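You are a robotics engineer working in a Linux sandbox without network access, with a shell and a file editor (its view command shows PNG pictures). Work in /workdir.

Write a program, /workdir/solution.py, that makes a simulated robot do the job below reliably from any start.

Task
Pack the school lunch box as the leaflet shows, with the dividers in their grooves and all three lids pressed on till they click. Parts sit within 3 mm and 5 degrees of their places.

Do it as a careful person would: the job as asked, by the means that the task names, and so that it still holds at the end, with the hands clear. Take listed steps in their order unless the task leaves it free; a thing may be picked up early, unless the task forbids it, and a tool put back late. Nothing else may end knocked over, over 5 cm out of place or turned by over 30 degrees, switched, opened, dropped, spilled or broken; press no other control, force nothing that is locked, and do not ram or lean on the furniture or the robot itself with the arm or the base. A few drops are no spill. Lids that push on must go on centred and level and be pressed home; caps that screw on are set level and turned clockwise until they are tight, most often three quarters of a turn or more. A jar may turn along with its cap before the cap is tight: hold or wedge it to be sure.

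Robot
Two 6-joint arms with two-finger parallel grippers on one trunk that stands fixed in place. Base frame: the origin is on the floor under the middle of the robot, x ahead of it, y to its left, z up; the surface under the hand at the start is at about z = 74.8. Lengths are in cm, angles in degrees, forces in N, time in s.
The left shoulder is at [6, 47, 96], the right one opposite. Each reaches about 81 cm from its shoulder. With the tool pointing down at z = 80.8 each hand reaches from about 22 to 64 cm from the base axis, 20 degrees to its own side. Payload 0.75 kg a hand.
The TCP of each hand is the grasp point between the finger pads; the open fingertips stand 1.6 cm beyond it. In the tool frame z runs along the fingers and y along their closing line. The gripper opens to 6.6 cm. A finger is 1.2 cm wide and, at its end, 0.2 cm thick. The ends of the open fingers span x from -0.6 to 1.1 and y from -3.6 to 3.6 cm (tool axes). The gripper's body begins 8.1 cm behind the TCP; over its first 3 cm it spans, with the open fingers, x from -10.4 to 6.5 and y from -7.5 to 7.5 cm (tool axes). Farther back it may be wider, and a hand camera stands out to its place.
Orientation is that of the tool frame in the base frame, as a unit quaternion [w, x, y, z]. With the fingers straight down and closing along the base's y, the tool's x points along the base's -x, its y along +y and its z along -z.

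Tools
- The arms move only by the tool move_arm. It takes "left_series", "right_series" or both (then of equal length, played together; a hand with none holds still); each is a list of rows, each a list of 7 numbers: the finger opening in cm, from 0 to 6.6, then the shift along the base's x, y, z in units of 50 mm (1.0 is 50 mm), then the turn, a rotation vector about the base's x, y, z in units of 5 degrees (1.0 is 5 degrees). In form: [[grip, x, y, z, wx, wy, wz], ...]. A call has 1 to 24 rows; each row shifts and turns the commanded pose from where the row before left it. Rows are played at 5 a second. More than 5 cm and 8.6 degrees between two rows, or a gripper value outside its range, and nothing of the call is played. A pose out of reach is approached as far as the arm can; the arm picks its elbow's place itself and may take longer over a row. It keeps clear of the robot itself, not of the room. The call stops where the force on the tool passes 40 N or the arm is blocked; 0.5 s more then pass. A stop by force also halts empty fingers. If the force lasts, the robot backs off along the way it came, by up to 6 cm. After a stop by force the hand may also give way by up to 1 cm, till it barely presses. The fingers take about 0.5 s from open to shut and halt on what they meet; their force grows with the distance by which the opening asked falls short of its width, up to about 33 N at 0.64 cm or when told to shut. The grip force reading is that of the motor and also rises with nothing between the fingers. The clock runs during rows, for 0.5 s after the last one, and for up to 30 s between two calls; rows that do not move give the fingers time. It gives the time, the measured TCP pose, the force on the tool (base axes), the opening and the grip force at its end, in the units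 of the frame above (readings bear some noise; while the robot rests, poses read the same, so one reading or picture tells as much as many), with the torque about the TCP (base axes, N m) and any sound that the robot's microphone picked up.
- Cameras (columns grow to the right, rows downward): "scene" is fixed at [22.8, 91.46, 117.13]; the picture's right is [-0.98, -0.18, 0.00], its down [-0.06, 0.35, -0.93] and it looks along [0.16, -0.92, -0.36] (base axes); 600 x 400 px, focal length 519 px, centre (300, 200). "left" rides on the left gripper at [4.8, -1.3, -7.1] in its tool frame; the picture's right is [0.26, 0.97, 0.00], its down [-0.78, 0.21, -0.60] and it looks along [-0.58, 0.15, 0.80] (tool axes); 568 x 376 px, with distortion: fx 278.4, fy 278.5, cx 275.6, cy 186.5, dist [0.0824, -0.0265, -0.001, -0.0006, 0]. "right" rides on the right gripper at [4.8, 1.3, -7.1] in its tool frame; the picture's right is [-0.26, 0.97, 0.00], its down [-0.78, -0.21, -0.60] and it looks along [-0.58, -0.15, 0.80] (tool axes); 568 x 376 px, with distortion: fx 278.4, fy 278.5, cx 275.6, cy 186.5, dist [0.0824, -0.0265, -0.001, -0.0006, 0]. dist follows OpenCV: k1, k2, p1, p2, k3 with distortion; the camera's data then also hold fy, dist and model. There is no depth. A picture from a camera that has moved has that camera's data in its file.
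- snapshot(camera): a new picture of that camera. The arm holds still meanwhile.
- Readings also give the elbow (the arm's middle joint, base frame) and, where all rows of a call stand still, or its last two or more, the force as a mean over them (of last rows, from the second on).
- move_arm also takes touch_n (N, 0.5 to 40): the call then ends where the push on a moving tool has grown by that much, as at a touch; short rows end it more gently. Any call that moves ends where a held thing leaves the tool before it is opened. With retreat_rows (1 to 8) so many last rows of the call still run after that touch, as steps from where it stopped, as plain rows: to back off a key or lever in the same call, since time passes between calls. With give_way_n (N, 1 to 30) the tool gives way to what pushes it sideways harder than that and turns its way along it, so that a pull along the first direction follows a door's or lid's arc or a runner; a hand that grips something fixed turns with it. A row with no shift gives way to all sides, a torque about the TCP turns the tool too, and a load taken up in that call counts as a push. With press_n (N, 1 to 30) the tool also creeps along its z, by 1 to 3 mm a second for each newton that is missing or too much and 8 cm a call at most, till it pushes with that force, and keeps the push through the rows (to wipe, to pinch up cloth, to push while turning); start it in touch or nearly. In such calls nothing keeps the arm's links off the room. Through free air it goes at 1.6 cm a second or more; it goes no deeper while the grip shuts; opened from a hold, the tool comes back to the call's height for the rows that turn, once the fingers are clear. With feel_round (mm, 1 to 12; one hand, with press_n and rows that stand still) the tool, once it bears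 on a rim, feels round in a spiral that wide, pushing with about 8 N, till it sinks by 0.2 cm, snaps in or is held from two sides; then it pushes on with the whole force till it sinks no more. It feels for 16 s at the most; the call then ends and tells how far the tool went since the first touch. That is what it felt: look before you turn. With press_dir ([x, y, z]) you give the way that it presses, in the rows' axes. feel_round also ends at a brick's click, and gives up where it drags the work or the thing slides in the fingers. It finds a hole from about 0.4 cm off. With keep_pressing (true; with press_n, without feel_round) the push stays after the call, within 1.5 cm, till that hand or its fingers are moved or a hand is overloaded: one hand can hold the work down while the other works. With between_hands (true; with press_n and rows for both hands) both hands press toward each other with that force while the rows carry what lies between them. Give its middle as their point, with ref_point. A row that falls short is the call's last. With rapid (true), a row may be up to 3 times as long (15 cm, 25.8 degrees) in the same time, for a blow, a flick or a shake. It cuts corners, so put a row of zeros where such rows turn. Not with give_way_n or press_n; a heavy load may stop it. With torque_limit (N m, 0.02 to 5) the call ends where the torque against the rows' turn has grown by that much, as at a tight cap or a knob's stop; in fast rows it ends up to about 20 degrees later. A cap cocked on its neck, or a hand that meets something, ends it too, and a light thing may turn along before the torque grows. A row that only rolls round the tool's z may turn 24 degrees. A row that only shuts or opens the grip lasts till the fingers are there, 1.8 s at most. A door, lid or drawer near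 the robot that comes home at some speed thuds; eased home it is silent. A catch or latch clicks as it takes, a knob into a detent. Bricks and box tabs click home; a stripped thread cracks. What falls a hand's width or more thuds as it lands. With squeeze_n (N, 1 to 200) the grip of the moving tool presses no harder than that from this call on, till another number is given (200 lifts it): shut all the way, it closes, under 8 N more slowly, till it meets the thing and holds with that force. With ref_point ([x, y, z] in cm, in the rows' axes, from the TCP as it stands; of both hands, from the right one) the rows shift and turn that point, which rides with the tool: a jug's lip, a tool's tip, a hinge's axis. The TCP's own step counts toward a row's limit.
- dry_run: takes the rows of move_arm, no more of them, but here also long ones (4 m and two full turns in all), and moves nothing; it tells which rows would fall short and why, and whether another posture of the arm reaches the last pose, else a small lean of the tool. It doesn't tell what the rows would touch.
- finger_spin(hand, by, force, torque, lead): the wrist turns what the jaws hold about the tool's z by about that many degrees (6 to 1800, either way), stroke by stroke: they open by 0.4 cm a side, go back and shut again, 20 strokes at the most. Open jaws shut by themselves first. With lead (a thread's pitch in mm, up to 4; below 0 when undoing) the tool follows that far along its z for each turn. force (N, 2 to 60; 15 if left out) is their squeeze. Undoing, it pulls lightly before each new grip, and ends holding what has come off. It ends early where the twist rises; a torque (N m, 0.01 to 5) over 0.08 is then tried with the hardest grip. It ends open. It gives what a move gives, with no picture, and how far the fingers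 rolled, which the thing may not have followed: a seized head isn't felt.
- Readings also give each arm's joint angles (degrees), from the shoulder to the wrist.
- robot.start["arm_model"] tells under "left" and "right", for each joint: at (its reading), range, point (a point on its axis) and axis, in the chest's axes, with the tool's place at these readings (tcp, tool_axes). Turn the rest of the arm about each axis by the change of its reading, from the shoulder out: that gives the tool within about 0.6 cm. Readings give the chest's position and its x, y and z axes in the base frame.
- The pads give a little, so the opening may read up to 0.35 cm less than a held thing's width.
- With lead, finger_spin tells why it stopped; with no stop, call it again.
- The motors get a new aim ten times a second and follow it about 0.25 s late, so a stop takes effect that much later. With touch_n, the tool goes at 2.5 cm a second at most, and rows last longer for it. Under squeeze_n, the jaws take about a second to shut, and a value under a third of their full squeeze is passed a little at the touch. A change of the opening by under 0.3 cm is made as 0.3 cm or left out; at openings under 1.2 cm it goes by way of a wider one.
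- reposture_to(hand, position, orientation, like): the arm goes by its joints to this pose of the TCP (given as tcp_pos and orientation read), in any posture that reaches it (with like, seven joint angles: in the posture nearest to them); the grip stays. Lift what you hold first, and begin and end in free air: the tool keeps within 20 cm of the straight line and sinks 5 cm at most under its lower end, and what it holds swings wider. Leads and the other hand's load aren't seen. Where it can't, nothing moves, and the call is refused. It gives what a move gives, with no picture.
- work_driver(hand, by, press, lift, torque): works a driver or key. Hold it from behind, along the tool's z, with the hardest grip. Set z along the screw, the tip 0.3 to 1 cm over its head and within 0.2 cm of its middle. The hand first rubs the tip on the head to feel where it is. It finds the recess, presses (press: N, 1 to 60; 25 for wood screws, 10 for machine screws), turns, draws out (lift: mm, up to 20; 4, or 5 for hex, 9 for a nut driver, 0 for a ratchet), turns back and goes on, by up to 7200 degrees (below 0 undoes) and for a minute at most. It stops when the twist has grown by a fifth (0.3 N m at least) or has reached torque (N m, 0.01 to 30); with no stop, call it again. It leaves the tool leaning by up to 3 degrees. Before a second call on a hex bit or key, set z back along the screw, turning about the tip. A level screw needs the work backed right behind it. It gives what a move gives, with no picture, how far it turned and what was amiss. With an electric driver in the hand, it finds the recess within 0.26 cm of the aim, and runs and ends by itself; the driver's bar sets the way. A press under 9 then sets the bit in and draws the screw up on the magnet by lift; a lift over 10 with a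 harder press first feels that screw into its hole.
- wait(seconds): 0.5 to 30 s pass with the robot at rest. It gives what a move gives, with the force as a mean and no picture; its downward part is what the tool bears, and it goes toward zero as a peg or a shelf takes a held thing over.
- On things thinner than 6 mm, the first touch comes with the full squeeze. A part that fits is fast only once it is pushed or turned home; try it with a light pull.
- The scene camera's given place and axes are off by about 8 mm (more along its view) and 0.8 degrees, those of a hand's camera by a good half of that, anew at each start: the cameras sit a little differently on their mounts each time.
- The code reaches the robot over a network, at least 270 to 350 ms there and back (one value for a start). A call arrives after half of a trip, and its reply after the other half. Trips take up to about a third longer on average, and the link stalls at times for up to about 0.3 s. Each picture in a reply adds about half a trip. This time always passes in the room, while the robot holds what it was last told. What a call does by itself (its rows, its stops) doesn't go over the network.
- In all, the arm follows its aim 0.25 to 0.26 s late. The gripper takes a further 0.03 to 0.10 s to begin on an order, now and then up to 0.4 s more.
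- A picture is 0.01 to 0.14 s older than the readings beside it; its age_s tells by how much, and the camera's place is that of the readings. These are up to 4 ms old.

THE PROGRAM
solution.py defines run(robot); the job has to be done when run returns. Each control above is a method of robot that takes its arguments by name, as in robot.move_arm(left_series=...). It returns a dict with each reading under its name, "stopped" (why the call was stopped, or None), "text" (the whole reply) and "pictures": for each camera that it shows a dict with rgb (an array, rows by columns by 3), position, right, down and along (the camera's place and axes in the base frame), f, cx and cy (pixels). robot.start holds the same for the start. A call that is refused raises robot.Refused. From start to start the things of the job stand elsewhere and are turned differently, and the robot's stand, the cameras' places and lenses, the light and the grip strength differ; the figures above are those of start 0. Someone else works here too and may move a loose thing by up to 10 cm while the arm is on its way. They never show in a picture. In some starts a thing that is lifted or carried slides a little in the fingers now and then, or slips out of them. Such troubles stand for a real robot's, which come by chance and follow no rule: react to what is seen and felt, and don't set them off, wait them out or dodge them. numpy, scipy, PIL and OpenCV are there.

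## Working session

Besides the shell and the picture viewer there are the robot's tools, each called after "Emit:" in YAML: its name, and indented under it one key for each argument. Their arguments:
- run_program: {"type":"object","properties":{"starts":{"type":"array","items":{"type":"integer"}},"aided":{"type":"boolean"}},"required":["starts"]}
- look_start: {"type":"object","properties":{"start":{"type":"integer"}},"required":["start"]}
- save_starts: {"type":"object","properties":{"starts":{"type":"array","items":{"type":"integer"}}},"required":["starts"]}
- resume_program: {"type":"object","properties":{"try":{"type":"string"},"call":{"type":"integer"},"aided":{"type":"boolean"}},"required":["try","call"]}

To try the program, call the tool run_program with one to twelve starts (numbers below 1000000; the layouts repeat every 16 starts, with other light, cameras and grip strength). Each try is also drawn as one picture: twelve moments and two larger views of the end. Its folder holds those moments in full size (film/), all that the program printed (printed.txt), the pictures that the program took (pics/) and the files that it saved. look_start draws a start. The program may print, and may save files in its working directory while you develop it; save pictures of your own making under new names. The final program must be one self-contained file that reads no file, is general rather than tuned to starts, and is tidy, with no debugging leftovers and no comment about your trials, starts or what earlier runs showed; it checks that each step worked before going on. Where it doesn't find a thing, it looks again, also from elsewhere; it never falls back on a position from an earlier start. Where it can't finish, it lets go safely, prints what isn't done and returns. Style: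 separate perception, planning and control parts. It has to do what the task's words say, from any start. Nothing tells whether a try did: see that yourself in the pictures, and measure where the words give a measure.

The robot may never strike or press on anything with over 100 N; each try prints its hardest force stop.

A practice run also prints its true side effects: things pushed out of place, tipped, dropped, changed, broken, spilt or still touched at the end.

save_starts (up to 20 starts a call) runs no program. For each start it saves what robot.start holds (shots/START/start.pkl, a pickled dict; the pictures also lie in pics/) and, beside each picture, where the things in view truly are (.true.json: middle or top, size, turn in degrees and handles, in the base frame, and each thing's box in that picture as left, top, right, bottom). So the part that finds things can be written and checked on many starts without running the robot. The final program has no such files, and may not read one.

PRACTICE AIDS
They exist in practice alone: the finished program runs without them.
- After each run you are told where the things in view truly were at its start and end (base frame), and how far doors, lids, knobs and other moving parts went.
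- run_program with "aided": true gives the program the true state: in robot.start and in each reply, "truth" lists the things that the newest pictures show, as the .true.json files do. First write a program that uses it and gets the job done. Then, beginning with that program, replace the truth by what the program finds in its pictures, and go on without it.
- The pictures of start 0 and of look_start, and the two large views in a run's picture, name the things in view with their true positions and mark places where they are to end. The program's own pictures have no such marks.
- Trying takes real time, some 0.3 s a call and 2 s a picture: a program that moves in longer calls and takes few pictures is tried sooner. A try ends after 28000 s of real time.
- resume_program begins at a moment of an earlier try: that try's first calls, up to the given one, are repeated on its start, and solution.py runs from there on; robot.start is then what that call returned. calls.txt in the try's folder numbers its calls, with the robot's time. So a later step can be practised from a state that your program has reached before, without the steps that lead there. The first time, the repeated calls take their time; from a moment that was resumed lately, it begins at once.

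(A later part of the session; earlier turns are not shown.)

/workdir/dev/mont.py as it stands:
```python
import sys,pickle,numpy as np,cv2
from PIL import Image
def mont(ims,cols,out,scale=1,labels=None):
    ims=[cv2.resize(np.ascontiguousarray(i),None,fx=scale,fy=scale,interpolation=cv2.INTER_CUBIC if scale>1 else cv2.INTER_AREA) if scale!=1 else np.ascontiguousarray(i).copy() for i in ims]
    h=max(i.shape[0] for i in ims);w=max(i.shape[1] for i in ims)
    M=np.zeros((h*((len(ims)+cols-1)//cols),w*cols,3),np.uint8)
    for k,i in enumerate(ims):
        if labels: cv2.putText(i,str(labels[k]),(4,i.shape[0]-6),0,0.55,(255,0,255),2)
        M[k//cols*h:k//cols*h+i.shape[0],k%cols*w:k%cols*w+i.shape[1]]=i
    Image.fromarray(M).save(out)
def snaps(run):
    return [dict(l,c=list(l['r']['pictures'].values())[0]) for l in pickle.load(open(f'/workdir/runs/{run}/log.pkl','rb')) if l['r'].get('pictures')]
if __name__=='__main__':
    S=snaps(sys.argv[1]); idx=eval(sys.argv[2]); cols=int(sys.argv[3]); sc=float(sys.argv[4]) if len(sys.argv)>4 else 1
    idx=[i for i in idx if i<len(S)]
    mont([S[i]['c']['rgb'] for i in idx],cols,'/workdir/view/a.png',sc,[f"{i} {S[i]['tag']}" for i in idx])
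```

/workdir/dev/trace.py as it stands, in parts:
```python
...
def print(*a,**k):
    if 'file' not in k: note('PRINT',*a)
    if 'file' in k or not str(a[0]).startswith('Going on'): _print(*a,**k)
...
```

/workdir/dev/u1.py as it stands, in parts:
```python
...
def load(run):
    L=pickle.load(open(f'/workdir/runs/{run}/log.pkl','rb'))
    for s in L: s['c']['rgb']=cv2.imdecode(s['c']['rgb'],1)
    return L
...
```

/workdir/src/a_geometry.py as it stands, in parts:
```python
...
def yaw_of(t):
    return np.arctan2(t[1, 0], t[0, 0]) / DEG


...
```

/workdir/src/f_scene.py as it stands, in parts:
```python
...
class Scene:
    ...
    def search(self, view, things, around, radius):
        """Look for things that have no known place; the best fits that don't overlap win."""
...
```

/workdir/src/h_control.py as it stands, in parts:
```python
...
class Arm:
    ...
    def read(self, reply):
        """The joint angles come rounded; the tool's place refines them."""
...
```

```bash
cd /workdir && cat > dev/b7.py <<'E'
exec(open('/workdir/dev/an.py').read())
L=pickle.load(open(f'/workdir/runs/{sys.argv[1]}/log.pkl','rb')); name=sys.argv[2]; tn=sys.argv[3] if len(sys.argv)>3 else name
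last=None
for i,s in enumerate(L):
    T=sorted([tuple(t['centre']) for t in s['truth'].get(tn,[])])
    E=[(tuple(np.round(P[:3,3]*2)/2),round(yaw_of(P)/3)*3,k>0) for n,P,k in s['things'] if n==name]
    if (T,E)!=last: print(i,s['call'],s['side'][0],T,[(list(map(float,a)),b,c) for a,b,c in E])
    last=(T,E)
E
python3 dev/b7.py 016_start42 "short divider" | cut -c1-200 | awk 'NR<6 || ($1>60 && $1<125)' | head -50
```

```text
0 3 l [(39.4, 14.6, 78.0), (43.7, 14.6, 78.0)] [([0.0, 0.0, 0.0], 0, False), ([0.0, 0.0, 0.0], 0, False)]
16 20 r [(39.4, 14.6, 78.0), (43.7, 14.6, 78.0)] [([40.0, 15.5, 76.0], 90, True), ([0.0, 0.0, 0.0], 0, False)]
17 21 l [(39.4, 14.6, 78.0), (43.7, 14.6, 78.0)] [([40.0, 15.5, 76.0], 90, True), ([38.0, -48.5, 76.0], 0, True)]
18 22 r [(39.4, 14.6, 78.0), (43.7, 14.6, 78.0)] [([40.0, 15.0, 76.0], 90, True), ([38.0, -48.5, 76.0], 0, True)]
19 23 l [(39.4, 14.6, 78.0), (43.7, 14.6, 78.0)] [([40.0, 15.5, 76.0], 90, True), ([38.0, -48.5, 76.0], 0, True)]
65 115 l [(39.4, 14.6, 78.0), (43.7, 17.9, 78.0)] [([40.0, 15.0, 76.0], 90, True), ([38.0, -48.5, 76.0], 0, True)]
88 153 l [(39.5, 14.6, 79.9), (43.7, 17.9, 78.0)] [([40.0, 15.0, 78.0], -90, True), ([38.0, -48.5, 76.0], 0, True)]
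89 157 l [(43.7, 17.9, 78.0), (44.7, 5.8, 85.7)] [([45.0, 6.0, 83.5], -90, True), ([38.0, -48.5, 76.0], 0, True)]
90 157 r [(43.7, 17.9, 78.0), (44.7, 5.8, 85.7)] [([45.0, 6.0, 84.0], -90, True), ([38.0, -48.5, 76.0], 0, True)]
91 158 l [(43.7, 17.9, 78.0), (45.2, 6.1, 82.6)] [([45.5, 6.0, 80.5], -90, True), ([38.0, -48.5, 76.0], 0, True)]
92 158 r [(43.7, 17.9, 78.0), (45.2, 6.0, 82.6)] [([45.5, 6.0, 80.5], -90, True), ([38.0, -48.5, 76.0], 0, True)]
93 159 l [(43.7, 17.9, 78.0), (44.9, 6.0, 82.6)] [([45.5, 6.0, 80.5], -90, True), ([38.0, -48.5, 76.0], 0, True)]
95 163 l [(43.7, 17.9, 78.0), (45.0, 5.9, 79.8)] [([45.5, 6.5, 77.5], -90, True), ([38.0, -48.5, 76.0], 0, True)]
96 163 r [(43.7, 17.9, 78.0), (44.9, 5.9, 79.8)] [([45.5, 6.5, 77.5], -90, True), ([38.0, -48.5, 76.0], 0, True)]
97 164 l [(43.7, 17.9, 78.0), (44.9, 6.0, 77.4)] [([45.5, 6.5, 75.5], -90, True), ([38.0, -48.5, 76.0], 0, True)]
98 170 l [(43.7, 17.9, 78.0), (44.9, 5.9, 77.2)] [([45.5, 6.5, 75.0], -90, True), ([38.0, -48.5, 76.0], 0, True)]
99 172 r [(43.7, 17.9, 78.0), (44.9, 5.9, 77.2)] [([45.5, 7.0, 75.0], -90, True), ([38.0, -48.5, 76.0], 0, True)]
102 180 l [(43.7, 17.9, 78.0), (45.0, 5.9, 79.4)] [([45.5, 7.0, 77.5], -90, True), ([38.0, -48.5, 76.0], 0, True)]
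103 183 l [(43.7, 17.9, 78.0), (45.1, 6.0, 85.5)] [([45.5, 6.5, 83.5], -90, True), ([38.0, -48.5, 76.0], 0, True)]
105 184 l [(43.7, 17.9, 78.0), (44.8, 6.0, 82.7)] [([45.5, 6.5, 80.5], -90, True), ([38.0, -48.5, 76.0], 0, True)]
106 184 r [(43.7, 17.9, 78.0), (44.9, 6.0, 82.7)] [([45.0, 6.0, 80.5], -90, True), ([38.0, -48.5, 76.0], 0, True)]
107 185 l [(43.7, 17.9, 78.0), (45.0, 6.3, 82.6)] [([45.5, 6.5, 80.5], -90, True), ([38.0, -48.5, 76.0], 0, True)]
109 189 l [(43.7, 17.9, 78.0), (45.0, 6.2, 79.9)] [([45.5, 7.0, 78.0], -90, True), ([38.0, -48.5, 76.0], 0, True)]
110 189 r [(43.7, 17.9, 78.0), (45.0, 6.2, 79.9)] [([45.5, 6.5, 78.0], -90, True), ([38.0, -48.5, 76.0], 0, True)]
111 190 l [(43.7, 17.9, 78.0), (45.1, 6.3, 77.3)] [([45.5, 7.0, 75.5], -90, True), ([38.0, -48.5, 76.0], 0, True)]
112 196 l [(43.7, 17.9, 78.0), (45.1, 6.3, 77.2)] [([45.5, 7.0, 75.0], -90, True), ([38.0, -48.5, 76.0], 0, True)]
116 212 l [(41.7, -2.9, 77.2), (43.7, 17.9, 78.0)] [([42.5, -2.0, 75.0], -90, True), ([38.0, -48.5, 76.0], 0, True)]
118 216 r [(41.7, -2.9, 77.2), (43.7, 17.9, 78.0)] [([42.5, -2.5, 75.0], -90, True), ([38.0, -48.5, 76.0], 0, True)]
120 227 l [(41.4, 0.0, 77.2), (43.7, 17.9, 78.0)] [([42.0, 0.5, 75.0], -90, True), ([38.0, -48.5, 76.0], 0, True)]
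124 241 l [(43.7, 17.9, 78.0), (44.3, -0.9, 77.2)] [([45.0, -0.5, 75.0], -90, True), ([38.0, -48.5, 76.0], 0, True)]
```

```bash
cd /workdir && cat > dev/b8.py <<'E'
import re,glob,sys,numpy as np,collections
good=collections.defaultdict(list)
for f in sorted(sum([glob.glob(f'/workdir/runs/{r}_*/notes.txt') for r in sys.argv[1:]],[])):
    for l in open(f):
        m=re.search(r'#(\d+) adopt (.*) m([\d.]+) \[(.*?)\] y(\S+) t(\S+) \[(.*?)\]',l)
        if m:
            p=np.array(m[4].split(),float); t=np.array(m[7].split(','),float); d=np.linalg.norm((p-t)[:2])
            if d>1.7: print(f.split('/')[-2],l.strip()[:150])
            else: good[m[2]].append(float(m[3]))
for k,v in good.items(): print(k,len(v),np.round(np.percentile(v,[0,5,20,50]),2))
E
python3 dev/b8.py 016; grep -h "^ *[0-9]* *[0-9]* *found" runs/016_*/notes.txt | sed 's/  */ /g' | head -30
```

```text
016_start32 385  1294    #206 adopt purple pot lid m1.00 [ 32.44 -28.15  74.8 ] y-0 t0 [31.0, -27.2, 76.4]
016_start33 22    90    #18 adopt sandwich m0.82 [20.86  2.56 74.8 ] y90 t0 [31.6, -3.4, 77.4]
016_start33 236   847    #143 adopt sandwich m0.98 [ 31.43 -29.57  76.07] y170 t17 [30.5, -31.3, 77.1]
016_start37 20    79    #16 adopt yellow pot lid m1.07 [ 28.91 -30.39  74.8 ] y0 t0 [48.4, -36.8, 76.6]
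016_start37 387  1311    #259 adopt yellow pot lid m0.80 [ 29.84 -30.78  75.52] y-0 t21 [48.4, -36.8, 76.6]
016_start37 387  1311    #259 adopt yellow pot lid m0.80 [ 29.83 -30.79  75.53] y-0 t19 [48.4, -36.8, 76.6]
016_start38 33   143    #28 adopt sandwich m0.75 [ 32.86 -41.53  75.63] y128 t10 [32.7, -39.5, 77.4]
016_start38 176   648    #115 adopt sandwich m0.81 [ 31.25 -16.4   74.8 ] y52 t0 [33.4, -12.9, 77.4]
016_start41 3    10   #0 adopt lunch box m0.97 [48.23 -3.62 74.8 ] y3 t0 [46.2, -6.2, 77.1]
016_start41 31   130    #26 adopt sandwich m0.81 [ 34.65 -50.74  74.8 ] y150 t0 [33.1, -48.3, 77.4]
016_start42 20    80    #16 adopt short divider m0.98 [ 38.21 -48.54  76.  ] y1 t0 [39.4, 14.6, 78.0]
lunch box 11 [0.9  0.92 0.94 0.97]
short divider 23 [0.88 0.89 0.92 0.99]
box lid 12 [0.93 1.   1.06 1.08]
long divider 49 [0.89 0.93 0.99 1.03]
yellow pot 12 [0.96 1.   1.07 1.1 ]
purple pot 13 [0.99 1.03 1.07 1.07]
sandwich 43 [0.8  0.84 0.9  1.04]
satsuma 15 [0.79 0.85 1.07 1.1 ]
purple pot lid 15 [0.99 0.99 1.01 1.05]
muffin 14 [0.99 1.   1.02 1.07]
freezer block 13 [0.9  0.9  0.92 0.93]
yellow pot lid 12 [0.85 0.86 1.05 1.08]
 26 112 found True []
 44 188 found True [('sandwich', 1)]
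 237 852 found True []
 33 136 found True []
 39 174 found True []
 244 906 found True []
 31 129 found True []
 432 1452 found True []
 43 185 found False [('yellow pot lid', 1), ('satsuma', 0)]
 396 1344 found True []
 490 1644 found True []
 39 172 found True []
 41 186 found True []
 44 195 found True [('sandwich', 1)]
 42 180 found True []
 221 798 found True []
 40 173 found True []
 40 170 found True []
```

```bash
cd /workdir && ls runs/016_start32 && for s in 32 34 36 37 38 39 43; do echo "== $s"; grep "DONE\| shift \| slide \|  push" runs/016_start$s/notes.txt | grep -v divider | sed 's/  */ /g; s/ foot [0-9.]*//; s/<.*//; s/push \([0-9]*\).*/p\1/' | awk '{$1="";$2=""; printf "%s%s", $0, ($3=="DONE"?"\n":";")}' | cut -c1-170 | tail -n +1 | sed 's/ DONE//' | awk 'NR<=3 || NR>=10'; done
```

```text
calls.txt
film
film.png
log.pkl
moves.pkl
notes.txt
pics
printed.txt
solution.py
== 32
  freezer block true [ 0.1 -0. 1.2] y-90 t0 est [ 0.15 -0.01 1.18] y-0.4 t0.2
  sandwich true [3.6 0.04 3.4 ] y-89 t0 est [3.6 0.05 3.34] y0.5 t0.1
  sandwich true [-3.3 -0.04 3.4 ] y-89 t0 est [-3.36 -0.07 3.34] y0.1 t0.1
  muffin true [ 3.88 -7.17 2.7 ] y-75 t0 est [ 3.94 -7.11 2.81] y45.1 t0.1
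  satsuma true [-3.8 -7.2 2.4] y-74 t0 est [-3.78 -7.22 2.62] y45.0 t0.0
  sandwich true [3.5 0.1 3.4] y-89 t0 est [3.54 0.03 3.48] y0.8 t0.1
  sandwich true [-3.4 -0.1 3.4] y-89 t0 est [-3.41 -0.09 3.48] y0.2 t0.0
  closed purple pot true [3.8 7.2 2.9] y-75 t0 est [3.79 7.11 3.3 ] y60.0 t0.1
  closed yellow pot true [-4. 7.2 2.9] y-59 t0 est [-3.96 7.22 3.3 ] y-59.0 t0.4
  muffin true [ 4. -7. 2.7] y-75 t0 est [ 3.92 -7.1 2.89] y45.1 t0.2
  satsuma true [-3.8 -7.2 2.4] y-74 t0 est [-3.83 -7.22 2.78] y45.0 t0.1
  p10;  p15;  box lid true [0. 0. 6.3] y-89 t0 est [ 0.03 -0.2 6.34] y-89.8 t0.6
== 34
  slide freezer block [-4.42 0. 1.55] goal[ 56.24 -27.31 77.58] 1.5;  freezer block true [-0.1 0. 1.2] y-91 t0 est [-0.04 -0.04 1.19] y-0.1 t0.3
  sandwich true [3.4 0. 3.4] y-91 t0 est [3.55 0.02 3.4 ] y-0.2 t0.0
  sandwich true [-3.6 0. 3.4] y-91 t0 est [-3.48 -0.04 3.31] y-0.2 t0.0
  shift muffin;  muffin true [ 3.9 -7. 2.7] y23 t0 est [ 3.97 -7.05 2.82] y44.8 t0.0
  satsuma true [-3.9 -7.1 2.4] y59 t0 est [-3.81 -7.17 2.61] y-45.2 t0.0
  sandwich true [3.5 0. 3.4] y-91 t0 est [3.53 0.03 3.49] y-0.3 t0.3
  sandwich true [-3.6 0. 3.4] y-91 t0 est [-3.56 -0.06 3.45] y-0.3 t0.3
  closed purple pot true [3.9 7.1 2.9] y-15 t0 est [3.86 7.15 3.25] y-44.8 t0.3
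  closed yellow pot true [-3.7 7. 2.9] y-75 t0 est [-3.77 6.98 3.28] y-44.8 t0.5
  muffin true [ 3.9 -7. 2.7] y23 t0 est [ 4. -7.05 2.89] y44.8 t0.3
  satsuma true [-3.9 -7.1 2.4] y59 t0 est [-3.88 -7.13 2.76] y-45.1 t0.1
  p10;  p15;  box lid true [0. 0. 6.3] y-90 t0 est [-0.06 0.03 6.39] y-89.9 t0.1
== 36
  freezer block true [-0.1 0. 1.2] y-90 t0 est [-0.04 -0.02 1.19] y-0.3 t0.3
  sandwich true [3.6 0. 3.4] y-89 t0 est [ 3.65 -0.09 3.36] y0.4 t0.1
  sandwich true [-3.4 0. 3.4] y-90 t0 est [-3.38 0.01 3.33] y-0.0 t0.1
  shift muffin;  muffin true [ 3.88 -7.07 2.7 ] y166 t0 est [ 3.93 -7.08 2.81] y45.0 t0.0
  satsuma true [-3.8 -7.2 2.4] y18 t0 est [-3.8 -7.2 2.62] y44.9 t0.0
  sandwich true [ 3.6 -0.1 3.4] y-89 t0 est [ 3.58 -0.1 3.49] y0.4 t0.2
  sandwich true [-3.4 0. 3.4] y-89 t0 est [-3.45 -0.02 3.46] y-0.0 t0.1
  closed purple pot true [3.8 7.1 2.9] y-74 t0 est [3.83 7.11 3.29] y-45.2 t0.4
  closed yellow pot true [-3.8 7.1 2.9] y-59 t0 est [-3.77 7.13 3.41] y-59.9 t0.5
  muffin true [ 4. -7.1 2.7] y166 t0 est [ 3.91 -7.11 2.89] y45.0 t0.1
  satsuma true [-3.8 -7.2 2.4] y18 t0 est [-3.85 -7.18 2.77] y44.4 t0.1
  p10;  p15;  box lid true [0. 0. 6.4] y-89 t0 est [ 0.1 -0.1 6.48] y-89.5 t0.4
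== 37
  freezer block true [-0.1 0.01 1.2 ] y-88 t0 est [-0.08 -0.01 1.15] y-0.3 t0.2
  shift sandwich;  sandwich true [ 3.6 -0.09 3.4 ] y-87 t0 est [ 3.64 -0.06 3.38] y0.1 t0.0
  sandwich true [-3.61 -0.01 3.4 ] y-87 t0 est [-3.59 -0.01 3.35] y0.3 t0.0
  shift muffin;  muffin true [ 3.83 -7.11 2.7 ] y-67 t0 est [ 3.96 -7.13 2.77] y45.0 t0.1
  shift satsuma;  satsuma true [-3.85 -6.97 2.4 ] y128 t0 est [-3.79 -7.01 2.6 ] y44.9 t0.0
  sandwich true [ 3.6 -0.13 3.4 ] y-88 t0 est [ 3.6 -0.13 3.46] y0.1 t0.2
  sandwich true [-3.6 -0.07 3.4 ] y-87 t0 est [-3.64 -0.08 3.45] y0.3 t0.2
  closed purple pot true [3.85 7.17 2.9 ] y-40 t0 est [3.88 7.14 3.22] y-44.9 t0.2
  closed yellow pot true [-3.76 7.04 2.9 ] y-40 t0 est [-3.82 7.04 3.38] y60.0 t0.5
  muffin true [ 3.95 -7.14 2.7 ] y-68 t0 est [ 3.91 -7.17 2.85] y44.9 t0.1
  satsuma true [-3.85 -6.97 2.4 ] y128 t0 est [-3.83 -7.01 2.72] y44.9 t0.1
  p10;  p15;  box lid true [0. 0. 6.3] y-88 t0 est [-0.05 0.05 6.32] y-90.3 t0.3
== 38
  freezer block true [-0.1 0. 1.2] y-90 t0 est [-0.03 0.01 1.19] y0.1 t0.3
  sandwich true [ 3.5 -0.1 3.4] y90 t0 est [ 3.52 -0.05 3.4 ] y-0.5 t0.1
  sandwich true [-3.5 -0.14 3.4 ] y91 t0 est [-3.48 -0.03 3.36] y0.1 t0.1
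  muffin true [ 3.68 -7.07 2.7 ] y-75 t0 est [ 3.86 -7.16 2.82] y45.0 t0.0
  satsuma true [-3.7 -7.1 2.4] y-123 t0 est [-3.65 -7.17 2.56] y45.0 t0.1
  sandwich true [3.4 0.2 3.4] y90 t0 est [3.48 0.09 3.5 ] y-0.9 t0.7
  sandwich true [-3.5 0. 3.4] y91 t0 est [-3.5 -0.09 3.41] y0.1 t0.7
  closed purple pot true [3.7 7.3 2.9] y-45 t0 est [3.78 7.16 3.3 ] y-45.1 t0.5
  shift closed yellow pot;  shift closed yellow pot;  closed yellow pot true [-3.9 7.1 2.9] y-73 t0 est [-4.02 7.12 3.2 ] y-44.8 t0.4
  muffin true [ 3.7 -7. 2.7] y-76 t0 est [ 3.76 -7.09 2.92] y45.0 t0.2
  satsuma true [-3.7 -7.1 2.4] y-123 t0 est [-3.71 -7.13 2.74] y45.2 t0.1
  p10;  p15;  box lid true [0. 0. 6.3] y-90 t0 est [-0.18 0.09 6.42] y-90.1 t0.6
== 39
  freezer block true [0. 0. 1.2] y-90 t0 est [ 0.01 -0.01 1.19] y-0.0 t0.2
  sandwich true [3.4 0.1 3.4] y-91 t0 est [3.51 0.15 3.35] y-0.6 t0.1
  sandwich true [-3.6 0.1 3.4] y-90 t0 est [-3.48 0.09 3.32] y-180.0 t0.0
  muffin true [ 3.8 -7. 2.7] y-76 t0 est [ 3.89 -7.1 2.82] y45.1 t0.0
  satsuma true [-3.9 -7.2 2.4] y-85 t0 est [-3.83 -7.2 2.64] y45.0 t0.0
  sandwich true [3.4 0.1 3.4] y-91 t0 est [3.43 0.13 3.5 ] y-0.7 t0.2
  sandwich true [-3.6 0. 3.4] y-90 t0 est [-3.58 0.08 3.49] y179.9 t0.1
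  closed purple pot true [3.8 7.2 2.9] y-75 t0 est [3.84 7.21 3.29] y-44.7 t0.2
  closed yellow pot true [-3.9 7.1 2.9] y-61 t0 est [-3.92 7.14 3.33] y-60.2 t0.3
  muffin true [ 3.8 -7.1 2.7] y-76 t0 est [ 3.86 -7.1 2.91] y45.2 t0.2
  satsuma true [-3.9 -7.2 2.4] y-85 t0 est [-3.88 -7.18 2.79] y44.9 t0.1
  p10;  p15;  p20;  box lid true [0. 0. 6.3] y-90 t0 est [-0.05 -0.13 6.38] y-89.8 t0.1
== 43
  freezer block true [-0.1 0. 1.2] y-90 t0 est [-0.04 -0.01 1.18] y-0.5 t0.2
  sandwich true [3.3 0. 3.4] y-90 t0 est [ 3.44 -0.03 3.38] y-0.1 t0.0
  sandwich true [-3.5 0. 3.4] y-90 t0 est [-3.44 -0. 3.33] y179.8 t0.1
  shift muffin;  muffin true [ 3.7 -7.4 2.7] y-115 t0 est [ 3.77 -7.3 2.71] y44.8 t0.2
  satsuma true [-3.8 -7.1 2.4] y-63 t0 est [-3.78 -7.17 2.57] y44.9 t0.0
  sandwich true [3.4 0.1 3.4] y-90 t0 est [ 3.32 -0.02 3.52] y-0.4 t0.4
  sandwich true [-3.5 0.1 3.4] y-90 t0 est [-3.53 0.07 3.37] y179.4 t1.0
  shift closed purple pot;  closed purple pot true [3.9 7.3 2.9] y-63 t0 est [3.89 7.15 3.24] y-44.7 t0.1
  shift closed yellow pot;  closed yellow pot true [-3.8 7.1 2.9] y-46 t0 est [-3.82 7.07 3.25] y-45.1 t0.1
  shift muffin;  shift muffin;  shift muffin;  muffin true [ 3.92 -6.93 2.7 ] y-119 t0 est [ 3.87 -7.1 2.74] y44.3 t0.1
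  satsuma true [-3.78 -7.17 2.4 ] y-64 t0 est [-3.89 -7.18 2.72] y44.7 t0.2
  p10;  p15;  p20;  box lid true [0. 0. 6.3] y-91 t0 est [ 0.07 -0.13 6.38] y-90.1 t0.3
```

```bash
cd /workdir && for s in 32 34 36 37 38 39 43; do echo "== $s"; grep "pot lid\|heard\|  push" runs/016_start$s/notes.txt | grep "LETGO\|INSPECT\|heard\|push\|PRINT" | sed 's/  */ /g; s/push \([0-9]*\).*/p\1/; s/REPLY //' | awk '{$1="";$2=""; printf "%s%s", $0, ($3=="INSPECT"||$3=="LETGO"||$3=="PRINT"?"\n":";")}' | cut -c1-170; echo; done
```

```text
== 32
  LETGO purple pot lid fall 0.00 true [4.02 7.03 5.5 ] foot 4.9 y17 t0 est [3.89 7.05 5.56] y60.1 t0.4
  INSPECT purple pot lid true [4.02 7.03 5.5 ] foot 4.9 y17 t0 est [3.88 7.07 5.58] y60.1 t0.2
  heard: snap;  p10;  INSPECT purple pot lid true [3.93 7.13 5.4 ] foot 4.8 y17 t0 est [3.79 7.11 5.49] y60.2 t0.5
  LETGO yellow pot lid fall 0.00 true [-3.77 7.37 5.7 ] foot 5.1 y-29 t1 est [-3.88 7.39 5.8 ] y60.9 t0.5
  INSPECT yellow pot lid true [-3.77 7.27 5.5 ] foot 4.9 y-29 t0 est [-3.92 7.3 5.62] y60.9 t0.6
  heard: snap;  p10;  INSPECT yellow pot lid true [-3.87 7.47 5.4 ] foot 4.8 y-29 t0 est [-4. 7.46 5.54] y61.1 t0.5
  p10;  heard: snap;  p15;

== 34
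  LETGO purple pot lid fall 0.00 true [3.9 7.2 5.8] foot 5.2 y0 t1 est [3.82 7.14 5.79] y60.3 t0.5
  INSPECT purple pot lid true [3.9 7.2 5.5] foot 4.9 y0 t0 est [3.78 7.12 5.52] y60.3 t0.9
  p10;  heard: snap;  p15;  INSPECT purple pot lid true [3.6 7.3 5.4] foot 4.8 y0 t0 est [3.58 7.31 5.5 ] y60.3 t1.0
  LETGO yellow pot lid fall 0.00 true [-3.8 6.8 5.9] foot 5.2 y-29 t1 est [-3.86 6.78 5.9 ] y60.0 t0.8
  INSPECT yellow pot lid true [-3.8 6.8 5.5] foot 4.9 y-30 t0 est [-3.97 6.83 5.56] y60.1 t0.9
  heard: snap;  p10;  INSPECT yellow pot lid true [-3.9 6.9 5.4] foot 4.8 y-30 t0 est [-4.05 6.96 5.49] y60.1 t1.1
  p10;  heard: snap;  p15;

== 36
  LETGO purple pot lid fall 0.00 true [3.8 7.2 5.8] foot 5.2 y-14 t1 est [3.87 7.11 5.89] y59.8 t0.6
  INSPECT purple pot lid true [3.7 7.3 5.5] foot 4.9 y-15 t0 est [3.83 7.2 5.57] y59.8 t0.5
  p10;  heard: snap;  p15;  INSPECT purple pot lid true [3.63 7.44 5.4 ] foot 4.8 y-15 t0 est [3.62 7.4 5.51] y59.9 t0.7
  LETGO yellow pot lid fall 0.00 true [-3.88 7.17 5.7 ] foot 5.1 y-23 t1 est [-3.97 7.04 5.73] y59.9 t0.6
  INSPECT yellow pot lid true [-3.88 7.17 5.5 ] foot 4.9 y-23 t0 est [-3.99 7.07 5.61] y59.9 t0.5
  p10;  heard: snap;  p15;  INSPECT yellow pot lid true [-3.97 7.27 5.5 ] foot 4.9 y-23 t0 est [-4.05 7.24 5.61] y59.9 t0.6
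  p10;  heard: snap;  p15;

== 37
  PRINT Going on after a mishap: the purple pot lid can't be lined up with its place.
  LETGO purple pot lid fall 0.00 true [4.08 7.2 5.9 ] foot 5.2 y-9 t1 est [3.97 7.19 5.86] y60.2 t0.5
  INSPECT purple pot lid true [3.98 7.1 5.5 ] foot 4.9 y-9 t0 est [3.91 7.17 5.51] y60.2 t0.4
  p10;  p15;  heard: snap;  p20;  INSPECT purple pot lid true [3.6 7.62 5.4 ] foot 4.8 y-9 t0 est [3.57 7.6 5.45] y60.2 t0.9
  PRINT Going on after a mishap: the yellow pot lid isn't where it should be.
  LETGO yellow pot lid fall 0.00 true [-3.64 7. 5.5 ] foot 4.9 y-9 t1 est [-3.76 6.96 5.62] y60.1 t0.8
  INSPECT yellow pot lid true [-3.74 7.01 5.5 ] foot 4.9 y-9 t0 est [-3.8 6.94 5.56] y60.1 t0.6
  p10;  heard: snap;  p15;  INSPECT yellow pot lid true [-3.73 7.11 5.5 ] foot 4.9 y-9 t0 est [-3.84 7.1 5.61] y60.1 t0.7
  p10;  heard: snap;  p15;

== 38
  LETGO purple pot lid fall 0.00 true [4.02 6.93 5.8 ] foot 5.2 y15 t1 est [3.95 7.17 5.84] y59.9 t0.4
  INSPECT purple pot lid true [4.02 6.93 5.5 ] foot 4.9 y15 t0 est [3.96 7.1 5.57] y59.9 t0.1
  p10;  heard: snap;  p15;  INSPECT purple pot lid true [3.73 7.34 5.4 ] foot 4.8 y15 t0 est [3.72 7.36 5.52] y59.9 t0.5
  LETGO yellow pot lid fall 0.00 true [-3.68 6.97 5.9 ] foot 5.3 y-14 t1 est [-3.78 7.02 5.98] y59.9 t0.8
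  INSPECT yellow pot lid true [-3.78 6.87 5.5 ] foot 4.9 y-16 t0 est [-3.89 6.89 5.56] y59.9 t0.8
  p10;  heard: snap;  p15;  INSPECT yellow pot lid true [-3.88 6.97 5.4 ] foot 4.8 y-16 t0 est [-4.01 6.97 5.48] y59.8 t1.0
  p10;  heard: snap;  p15;

== 39
  LETGO purple pot lid fall 0.00 true [3.6 7.2 5.7] foot 5.1 y-46 t1 est [3.69 7.21 5.71] y60.2 t0.1
  INSPECT purple pot lid true [3.6 7.2 5.5] foot 4.9 y-46 t0 est [3.67 7.22 5.58] y60.2 t0.1
  p10;  p15;  heard: snap;  p20;  INSPECT purple pot lid true [3.5 7.6 5.4] foot 4.8 y-45 t0 est [3.47 7.61 5.52] y60.2 t0.3
  LETGO yellow pot lid fall 0.00 true [-3.8 7. 5.8] foot 5.2 y-31 t1 est [-3.79 6.99 5.95] y59.6 t0.4
  INSPECT yellow pot lid true [-3.8 7.1 5.5] foot 4.9 y-30 t0 est [-3.86 7.12 5.65] y59.6 t0.5
  p10;  p15;  heard: snap;  p20;  INSPECT yellow pot lid true [-3.7 7.3 5.4] foot 4.8 y-31 t0 est [-3.73 7.41 5.57] y59.6 t0.8
  p10;  p15;  heard: snap;  p20;

== 43
  LETGO purple pot lid fall 0.00 true [3.9 7.2 5.6] foot 5.0 y-32 t1 est [3.95 7.18 5.65] y45.0 t0.5
  INSPECT purple pot lid true [3.9 7.2 5.5] foot 4.9 y-32 t0 est [3.94 7.19 5.58] y45.1 t0.4
  heard: snap;  p10;  INSPECT purple pot lid true [3.8 7.4 5.4] foot 4.8 y-32 t0 est [3.8 7.31 5.51] y45.1 t0.8
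  LETGO yellow pot lid fall 0.00 true [-3.7 7.2 5.6] foot 5.0 y-17 t0 est [-3.73 7.17 5.65] y60.0 t0.5
  INSPECT yellow pot lid true [-3.7 7.2 5.5] foot 4.9 y-17 t0 est [-3.74 7.17 5.62] y60.0 t0.5
  heard: snap;  p10;  INSPECT yellow pot lid true [-3.7 7.3 5.4] foot 4.8 y-16 t0 est [-3.78 7.29 5.51] y59.9 t0.8
  p10;  p15;  heard: snap;  p20;
```

```bash
cd /workdir && wc -l src/*.py && cat src/a_geometry.py src/b_kinematics.py src/c_belief.py
```

```text
   167 src/a_geometry.py
   113 src/b_kinematics.py
   152 src/c_belief.py
   191 src/d_pictures.py
   125 src/e_things.py
   342 src/f_scene.py
   449 src/g_planning.py
   143 src/h_control.py
   476 src/i_skills.py
   278 src/j_job.py
  2436 total
"""Pack the school lunch box as its leaflet shows.

Lengths are in cm, angles in degrees, forces in N. A pose is a 4 x 4 matrix.
The file has five parts: geometry, the arms' kinematics, perception, planning
and control; the job itself comes last.
"""
import functools
import itertools
import re

import cv2
import numpy as np
from scipy.spatial import ConvexHull

# =============================================================================
# Geometry
# =============================================================================
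DEG = np.pi / 180
X, Y, Z = np.eye(3)


def turn(vector):
    """Rotation matrix of a rotation vector in degrees."""
    return cv2.Rodrigues(np.asarray(vector, float) * DEG)[0]


def turn_vector(rotation):
    """Rotation vector, in degrees, of a rotation matrix."""
    r = rotation
    v = np.array([r[2, 1] - r[1, 2], r[0, 2] - r[2, 0], r[1, 0] - r[0, 1]]) / 2
    sine, cosine = np.linalg.norm(v), (np.trace(r) - 1) / 2
    if sine < 1e-7 and cosine < 0:
        return cv2.Rodrigues(np.ascontiguousarray(r))[0].ravel() / DEG
    return v / DEG * (np.arctan2(sine, cosine) / sine if sine > 1e-12 else 1.0)


def pose(position=(0, 0, 0), rotation=None):
    result = np.eye(4)
    result[:3, 3] = position
    if rotation is not None:
        result[:3, :3] = rotation
    return result


def flat_pose(x, y, z, yaw=0.0):
    return pose((x, y, z), turn(Z * yaw))


def inverse(t):
    return pose(-t[:3, :3].T @ t[:3, 3], t[:3, :3].T)


def apply(t, points):
    return np.asarray(points, float) @ t[:3, :3].T + t[:3, 3]


def nudge(step):
    """The pose of a six-vector: a shift and a rotation vector."""
    return pose(step[:3], turn(step[3:]))


def step_of(t):
    """The inverse of nudge."""
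    return np.r_[t[:3, 3], turn_vector(t[:3, :3])]


def shifted(t, shift):
    return pose(t[:3, 3] + shift, t[:3, :3])


def between(a, b, share):
    """The pose that share of the way from a to b."""
    rotation = turn(share * turn_vector(b[:3, :3] @ a[:3, :3].T)) @ a[:3, :3]
    return pose(a[:3, 3] + share * (b[:3, 3] - a[:3, 3]), rotation)


def gap(a, b):
    """Distance and angle between two poses."""
    step = step_of(inverse(a) @ b)
    return np.linalg.norm(step[:3]), np.linalg.norm(step[3:])


def yaw_of(t):
    return np.arctan2(t[1, 0], t[0, 0]) / DEG


def tilt_of(t):
    return np.arccos(np.clip(t[2, 2], -1, 1)) / DEG


def wrap(angle, period=360.0):
    return (angle + period / 2) % period - period / 2


def quaternion_matrix(q):
    w, x, y, z = np.asarray(q, float) / np.linalg.norm(q)
    return np.array([
        [1 - 2 * (y * y + z * z), 2 * (x * y - w * z), 2 * (x * z + w * y)],
        [2 * (x * y + w * z), 1 - 2 * (x * x + z * z), 2 * (y * z - w * x)],
        [2 * (x * z - w * y), 2 * (y * z + w * x), 1 - 2 * (x * x + y * y)]])


class Solid:
    """A convex body, given by its corners."""

    def __init__(self, *corner_sets):
        hull = ConvexHull(np.vstack(corner_sets))
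        self.corners = hull.points[hull.vertices]
        self.planes = np.unique(np.round(hull.equations, 3), axis=0)
        self.middle = (self.corners.min(0) + self.corners.max(0)) / 2
        self.radius = np.linalg.norm(self.corners - self.middle, axis=1).max()
        self.ridges = {(min(a, b), max(a, b)) for face in hull.simplices for a, b in zip(face, np.roll(face, 1))}
        self.points = hull.points

    def wire(self, spacing=0.4):
        """Close points along the edges."""
        ends = [self.points[[a, b]] for a, b in self.ridges]
        points = np.vstack([np.linspace(a, b, int(np.linalg.norm(b - a) / spacing) + 2) for a, b in ends])
        return points[np.unique(np.round(points / spacing * 1.5), axis=0, return_index=True)[1]]

    def distance(self, points):
        """How far outside points lie at least; below zero, how deep inside."""
        return (points @ self.planes[:, :3].T + self.planes[:, 3]).max(-1)

    def entry(self, origin, directions):
        """Where rays enter, in lengths of their direction; inf for a miss."""
        result = np.full(directions.shape[:-1], np.inf)
        toward = self.middle - origin
        near = (directions @ toward) ** 2 > (toward @ toward - self.radius ** 2) * (directions ** 2).sum(-1)
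        if near.any():
            speed = directions[near] @ self.planes[:, :3].T
            room = -(self.planes[:, :3] @ origin + self.planes[:, 3])
            at = room / np.where(np.abs(speed) < 1e-9, 1e-9, speed)
            enter = np.where(speed < -1e-9, at, 0.0).max(-1)
            leave = np.where(speed >= -1e-9, at, np.inf).min(-1)
            result[near] = np.where(np.maximum(enter, 0) < leave, enter, np.inf)
        return result


def ring(radius, z, count=40):
    angle = np.arange(count) * 2 * np.pi / count
    return np.c_[radius * np.cos(angle), radius * np.sin(angle), np.full(count, z)]


def oblong(half_x, half_y, z, radius=0.0):
    """A level rectangle about the z axis, with rounded corners."""
    points = []
    for quarter, (sx, sy) in enumerate([(1, 1), (-1, 1), (-1, -1), (1, -1)]):
        angle = (quarter * 90 + np.linspace(0, 90, 4 if radius else 1)) * DEG
        points += [(sx * (half_x - radius) + radius * np.cos(a),
                    sy * (half_y - radius) + radius * np.sin(a), z) for a in angle]
    return np.array(points)


def block(xs, ys, zs):
    return Solid(list(itertools.product(xs, ys, zs)))


def lathe(*profile):
    """A convex solid of revolution from (radius, z) pairs."""
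    return Solid(*[ring(radius, z) for radius, z in profile])


def slab(half_x, half_y, bottom, top, radius=0.0, bevel=0.0):
    """A level plate with rounded corners and bevelled edges."""
    layers = [(bevel, bottom), (0, bottom + bevel), (0, top - bevel), (bevel, top)]
    return Solid(*[oblong(half_x - inset, half_y - inset, z, max(radius - inset, 0)) for inset, z in layers])


# =============================================================================
# Kinematics
# =============================================================================
SIDES = ("left", "right")
SHOULDERS = {"left": np.array([6.0, 47.0, 96.0]), "right": np.array([6.0, -47.0, 96.0])}
UPPER_ARM, UPPER_ARM_BEND, FOREARM, HAND = 30.594, 11.31, 30.0, 19.99
JOINT_RANGES = np.array([[-175, 175], [-104, 70], [2, 178], [-175, 175], [-105, 126], [-175, 175]])
DOWN = np.diag([-1.0, 1.0, -1.0])
OPEN = 6.6


def about_y(angle):
    c, s = np.cos(angle * DEG), np.sin(angle * DEG)
    return np.array([[c, 0, s], [0, 1, 0], [-s, 0, c]])


def about_z(angle):
    c, s = np.cos(angle * DEG), np.sin(angle * DEG)
    return np.array([[c, -s, 0], [s, c, 0], [0, 0, 1]])


def leaning(yaw, lean):
    """The tool pointing down, leaning forward about its level closing line."""
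    return about_z(yaw) @ about_y(-lean) @ DOWN


def chain(side, joints):
    """The tool's pose, and each joint's point and axis."""
    waist = about_z(joints[0])
    forearm = waist @ about_y(joints[1] + joints[2])
    rolled = forearm @ about_z(joints[3])
    hand = rolled @ about_y(joints[4]) @ about_z(joints[5])
    shoulder = SHOULDERS[side]
    elbow = shoulder + (waist @ about_y(joints[1] + UPPER_ARM_BEND))[:, 2] * UPPER_ARM
    wrist = elbow + forearm[:, 2] * FOREARM
    points = np.array([shoulder, shoulder, elbow, wrist, wrist, wrist])
    axes = np.array([Z, waist[:, 1], waist[:, 1], forearm[:, 2], rolled[:, 1], hand[:, 2]])
    return pose(wrist + hand[:, 2] * HAND, hand), points, axes


def tool_at(side, joints):
    return chain(side, joints)[0]


def wrist_of(tool):
    return tool[:3, 3] - tool[:3, 2] * HAND


def stretch(side, tool):
    """The distance from shoulder to wrist."""
    return np.linalg.norm(wrist_of(tool) - SHOULDERS[side])


def joints_for(side, tool):
    """The joint angles, elbow up, that put the tool at a pose."""
    x, y, z = wrist_of(tool) - SHOULDERS[side]
    cosine = (x * x + y * y + z * z - UPPER_ARM ** 2 - FOREARM ** 2) / (2 * UPPER_ARM * FOREARM)
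    bend = np.arccos(np.clip(cosine, -1, 1))
    waist = np.arctan2(y, x) / DEG
    upper = (np.arctan2(np.hypot(x, y), z)
             - np.arctan2(FOREARM * np.sin(bend), UPPER_ARM + FOREARM * np.cos(bend))) / DEG
    rest = (about_z(waist) @ about_y(upper + bend / DEG)).T @ tool[:3, :3]
    return np.array([waist, upper - UPPER_ARM_BEND, bend / DEG + UPPER_ARM_BEND,
                     np.arctan2(rest[1, 2], rest[0, 2]) / DEG,
                     np.arccos(np.clip(rest[2, 2], -1, 1)) / DEG,
                     np.arctan2(rest[2, 1], -rest[2, 0]) / DEG])


def lever_arms(side, joints, point):
    """How far a point that rides with the tool moves for a degree of each joint."""
    _, points, axes = chain(side, joints)
    return np.cross(axes, point - points).T * DEG


def within_range(joints, margin):
    """Whether joint angles keep off their stops, and the wrist off its dead centre."""
    margins = margin * np.array([1, 0.3, 1, 1, 1, 1])
    inside = (joints > JOINT_RANGES[:, 0] + margins) & (joints < JOINT_RANGES[:, 1] - margins)
    return inside.all() and joints[4] > margin


def yaw_and_lean(tool):
    """The tool's turn about the vertical, and the rotation vector of its lean after that turn."""
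    rotation = tool[:3, :3] @ DOWN
    axis = np.cross(rotation[2], Z)
    lean = axis / (np.linalg.norm(axis) + 1e-12) * tilt_of(rotation)
    return yaw_of(rotation @ turn(-lean)), lean


def line(start, goal):
    """Close poses on the straight way from one pose to another."""
    distance, angle = gap(start, goal)
    return [between(start, goal, share) for share in np.linspace(0, 1, int(max(distance, angle / 3)) + 2)]


def sweep(side, start, goal):
    """Close poses along which the wrist goes straight and the hand turns the way its joints allow."""
    (yaw, lean), (last_yaw, last_lean) = yaw_and_lean(start), yaw_and_lean(goal)
    short = wrap(last_yaw - yaw)
    for swing in (short, short - np.copysign(360, short)):
        count = int(max(gap(start, goal)[0] / 1.5, abs(swing) / 4, np.linalg.norm(last_lean - lean) / 3)) + 2
        path = []
        for share in np.linspace(0, 1, count):
            rotation = about_z(yaw + share * swing) @ turn(lean + share * (last_lean - lean)) @ DOWN
            position = (1 - share) * wrist_of(start) + share * wrist_of(goal) + HAND * rotation[:, 2]
            position[2] = (1 - share) * start[2, 3] + share * goal[2, 3]
            path.append(pose(position, rotation))
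        joints = np.array([joints_for(side, tool) for tool in path])
        if np.abs(np.diff(joints, axis=0)).max() < 60 and all(within_range(q, 5.0) for q in joints[1:-1]):
            return path
    return None


# =============================================================================
# Perception: what is believed about the arms and the things
# =============================================================================
def carry_step(source, target):
    """The matrix that restates a small step of one pose as a step of another."""
    relative = inverse(target) @ source
    rotation = relative[:3, :3]
    result = np.zeros((6, 6))
    result[:3, :3] = result[3:, 3:] = rotation
    result[:3, 3:] = np.cross(relative[:3, 3], rotation.T).T * DEG
    return result


class Belief:
    """An extended Kalman filter over a tree of frames, six numbers to each."""

    def __init__(self):
        self.frames = []
        self.covariance = np.zeros((0, 0))

    def add(self, frame, sigmas):
        size = len(self.covariance)
        self.frames.append(frame)
        self.covariance = np.pad(self.covariance, (0, 6))
        self.covariance[size:, size:] = np.diag(np.square(sigmas))
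        return slice(size, size + 6)

    def doubt(self, frame, sigmas):
        """The frame may have moved by about that much along and about its own axes."""
        self.covariance[frame.slot, frame.slot] += np.diag(np.square(sigmas))

    def reset(self, frame, parent, local, sigmas):
        """Forget all about a frame and begin anew."""
        self.covariance[frame.slot] = self.covariance[:, frame.slot] = 0
        frame.parent, frame.local = parent, local
        self.doubt(frame, sigmas)

    def fade(self, frame, keep, sigmas):
        """Let a frame's local pose decay toward none at all."""
        frame.local = nudge(keep * step_of(frame.local))
        self.covariance[frame.slot] *= keep
        self.covariance[:, frame.slot] *= keep
        self.doubt(frame, np.sqrt(1 - keep ** 2) * np.asarray(sigmas))

    def attach(self, frame, parent):
        """From now on the frame rides with that parent; None is the room."""
        at = frame.pose
        rows = frame.sensitivity(at) - (parent.sensitivity(at) if parent else 0)
        self.covariance[frame.slot] = rows @ self.covariance
        self.covariance[:, frame.slot] = self.covariance @ rows.T
        frame.parent, frame.local = parent, inverse(parent.pose) @ at if parent else at

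    def relative(self, frame, viewer):
        """How the state's errors move a frame as seen from another, or in the room."""
        at = frame.pose
        return frame.sensitivity(at) - (viewer.sensitivity(at) if viewer else 0)

    def spread(self, frame, viewer=None):
        rows = self.relative(frame, viewer)
        return rows @ self.covariance @ rows.T

    def surprise(self, rows, misfit, noise):
        return misfit @ np.linalg.solve(rows @ self.covariance @ rows.T + noise, misfit)

    def update(self, rows, misfit, noise):
        shared = self.covariance @ rows.T
        gain = np.linalg.solve(rows @ shared + noise, shared.T).T
        step = gain @ misfit
        covariance = self.covariance - gain @ shared.T
        self.covariance = (covariance + covariance.T) / 2 + np.diag((0.03 * step) ** 2)
        for frame in self.frames:
            frame.correct(step[frame.slot])


class Frame:
    """An uncertain pose, relative to a parent frame or to the room."""

    def __init__(self, belief, parent, local, sigmas):
        self.belief, self.parent, self.local = belief, parent, local
        self.slot = belief.add(self, sigmas)

    @property
    def pose(self):
        return self.parent.pose @ self.local if self.parent else self.local

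    def sensitivity(self, at):
        """How the state's errors move a pose that rides with this frame."""
        rows = self.parent.sensitivity(at) if self.parent else np.zeros((6, len(self.belief.covariance)))
        rows[:, self.slot] += carry_step(self.pose, at)
        return rows

    def correct(self, step):
        self.local = self.local @ nudge(step)


class Flange:
    """The frame at an arm's end: its joints' readings are off by unknown angles."""

    def __init__(self, belief, side):
        self.belief, self.side = belief, side
        self.readings, self.offsets = np.zeros(6), np.zeros(6)
        self.slot = belief.add(self, [0.9, 0.7, 0.7, 2.5, 2.0, 4.0])

    @property
    def pose(self):
        return tool_at(self.side, self.readings + self.offsets)

    def sensitivity(self, at):
        _, points, axes = chain(self.side, self.readings + self.offsets)
        rows = np.zeros((6, len(self.belief.covariance)))
        rows[:3, self.slot] = at[:3, :3].T @ np.cross(axes, at[:3, 3] - points).T * DEG
        rows[3:, self.slot] = at[:3, :3].T @ axes.T
        return rows

    def correct(self, step):
        self.offsets = self.offsets + step


def camera_mount(side):
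    """The hand camera's nominal pose in the tool frame."""
    sign = 1 if side == "left" else -1
    right, along = np.array([0.2565 * sign, 0.9665, 0.0]), np.array([-0.5762, 0.153 * sign, 0.8028])
    along /= np.linalg.norm(along)
    right = (right - along * (right @ along)) / np.linalg.norm(right)
    return pose([4.8, -1.3 * sign, -7.05], np.stack([right, np.cross(along, right), along], 1))


class Hand:
    """Where a hand's fingers and camera truly are, given its arm's readings."""
    FLEX = [0.07, 0.07, 0.07, 0.12, 0.12, 0.12]

    def __init__(self, belief, side):
        self.belief, self.side = belief, side
        self.flange = Flange(belief, side)
        self.flex = Frame(belief, self.flange, np.eye(4), self.FLEX)
        self.tool = Frame(belief, self.flex, np.eye(4), [0.1, 0.1, 0.15, 0.2, 0.2, 0.2])
        self.camera = Frame(belief, self.tool, camera_mount(side), [0.35, 0.35, 0.5, 0.4, 0.4, 0.4])
        self.opening = OPEN
        self.held = None

    def read(self, readings):
        """Take in the joint angles as the motors report them."""
        travel = np.linalg.norm(readings - self.flange.readings)
        self.belief.fade(self.flex, np.exp(-travel / 60), self.FLEX)
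        self.flange.readings = readings

    def readings_for(self, tool):
        """What the joints will read when the tool truly is at a pose."""
        flange = tool @ inverse(self.flex.local @ self.tool.local)
        return joints_for(self.side, flange) - self.flange.offsets
```

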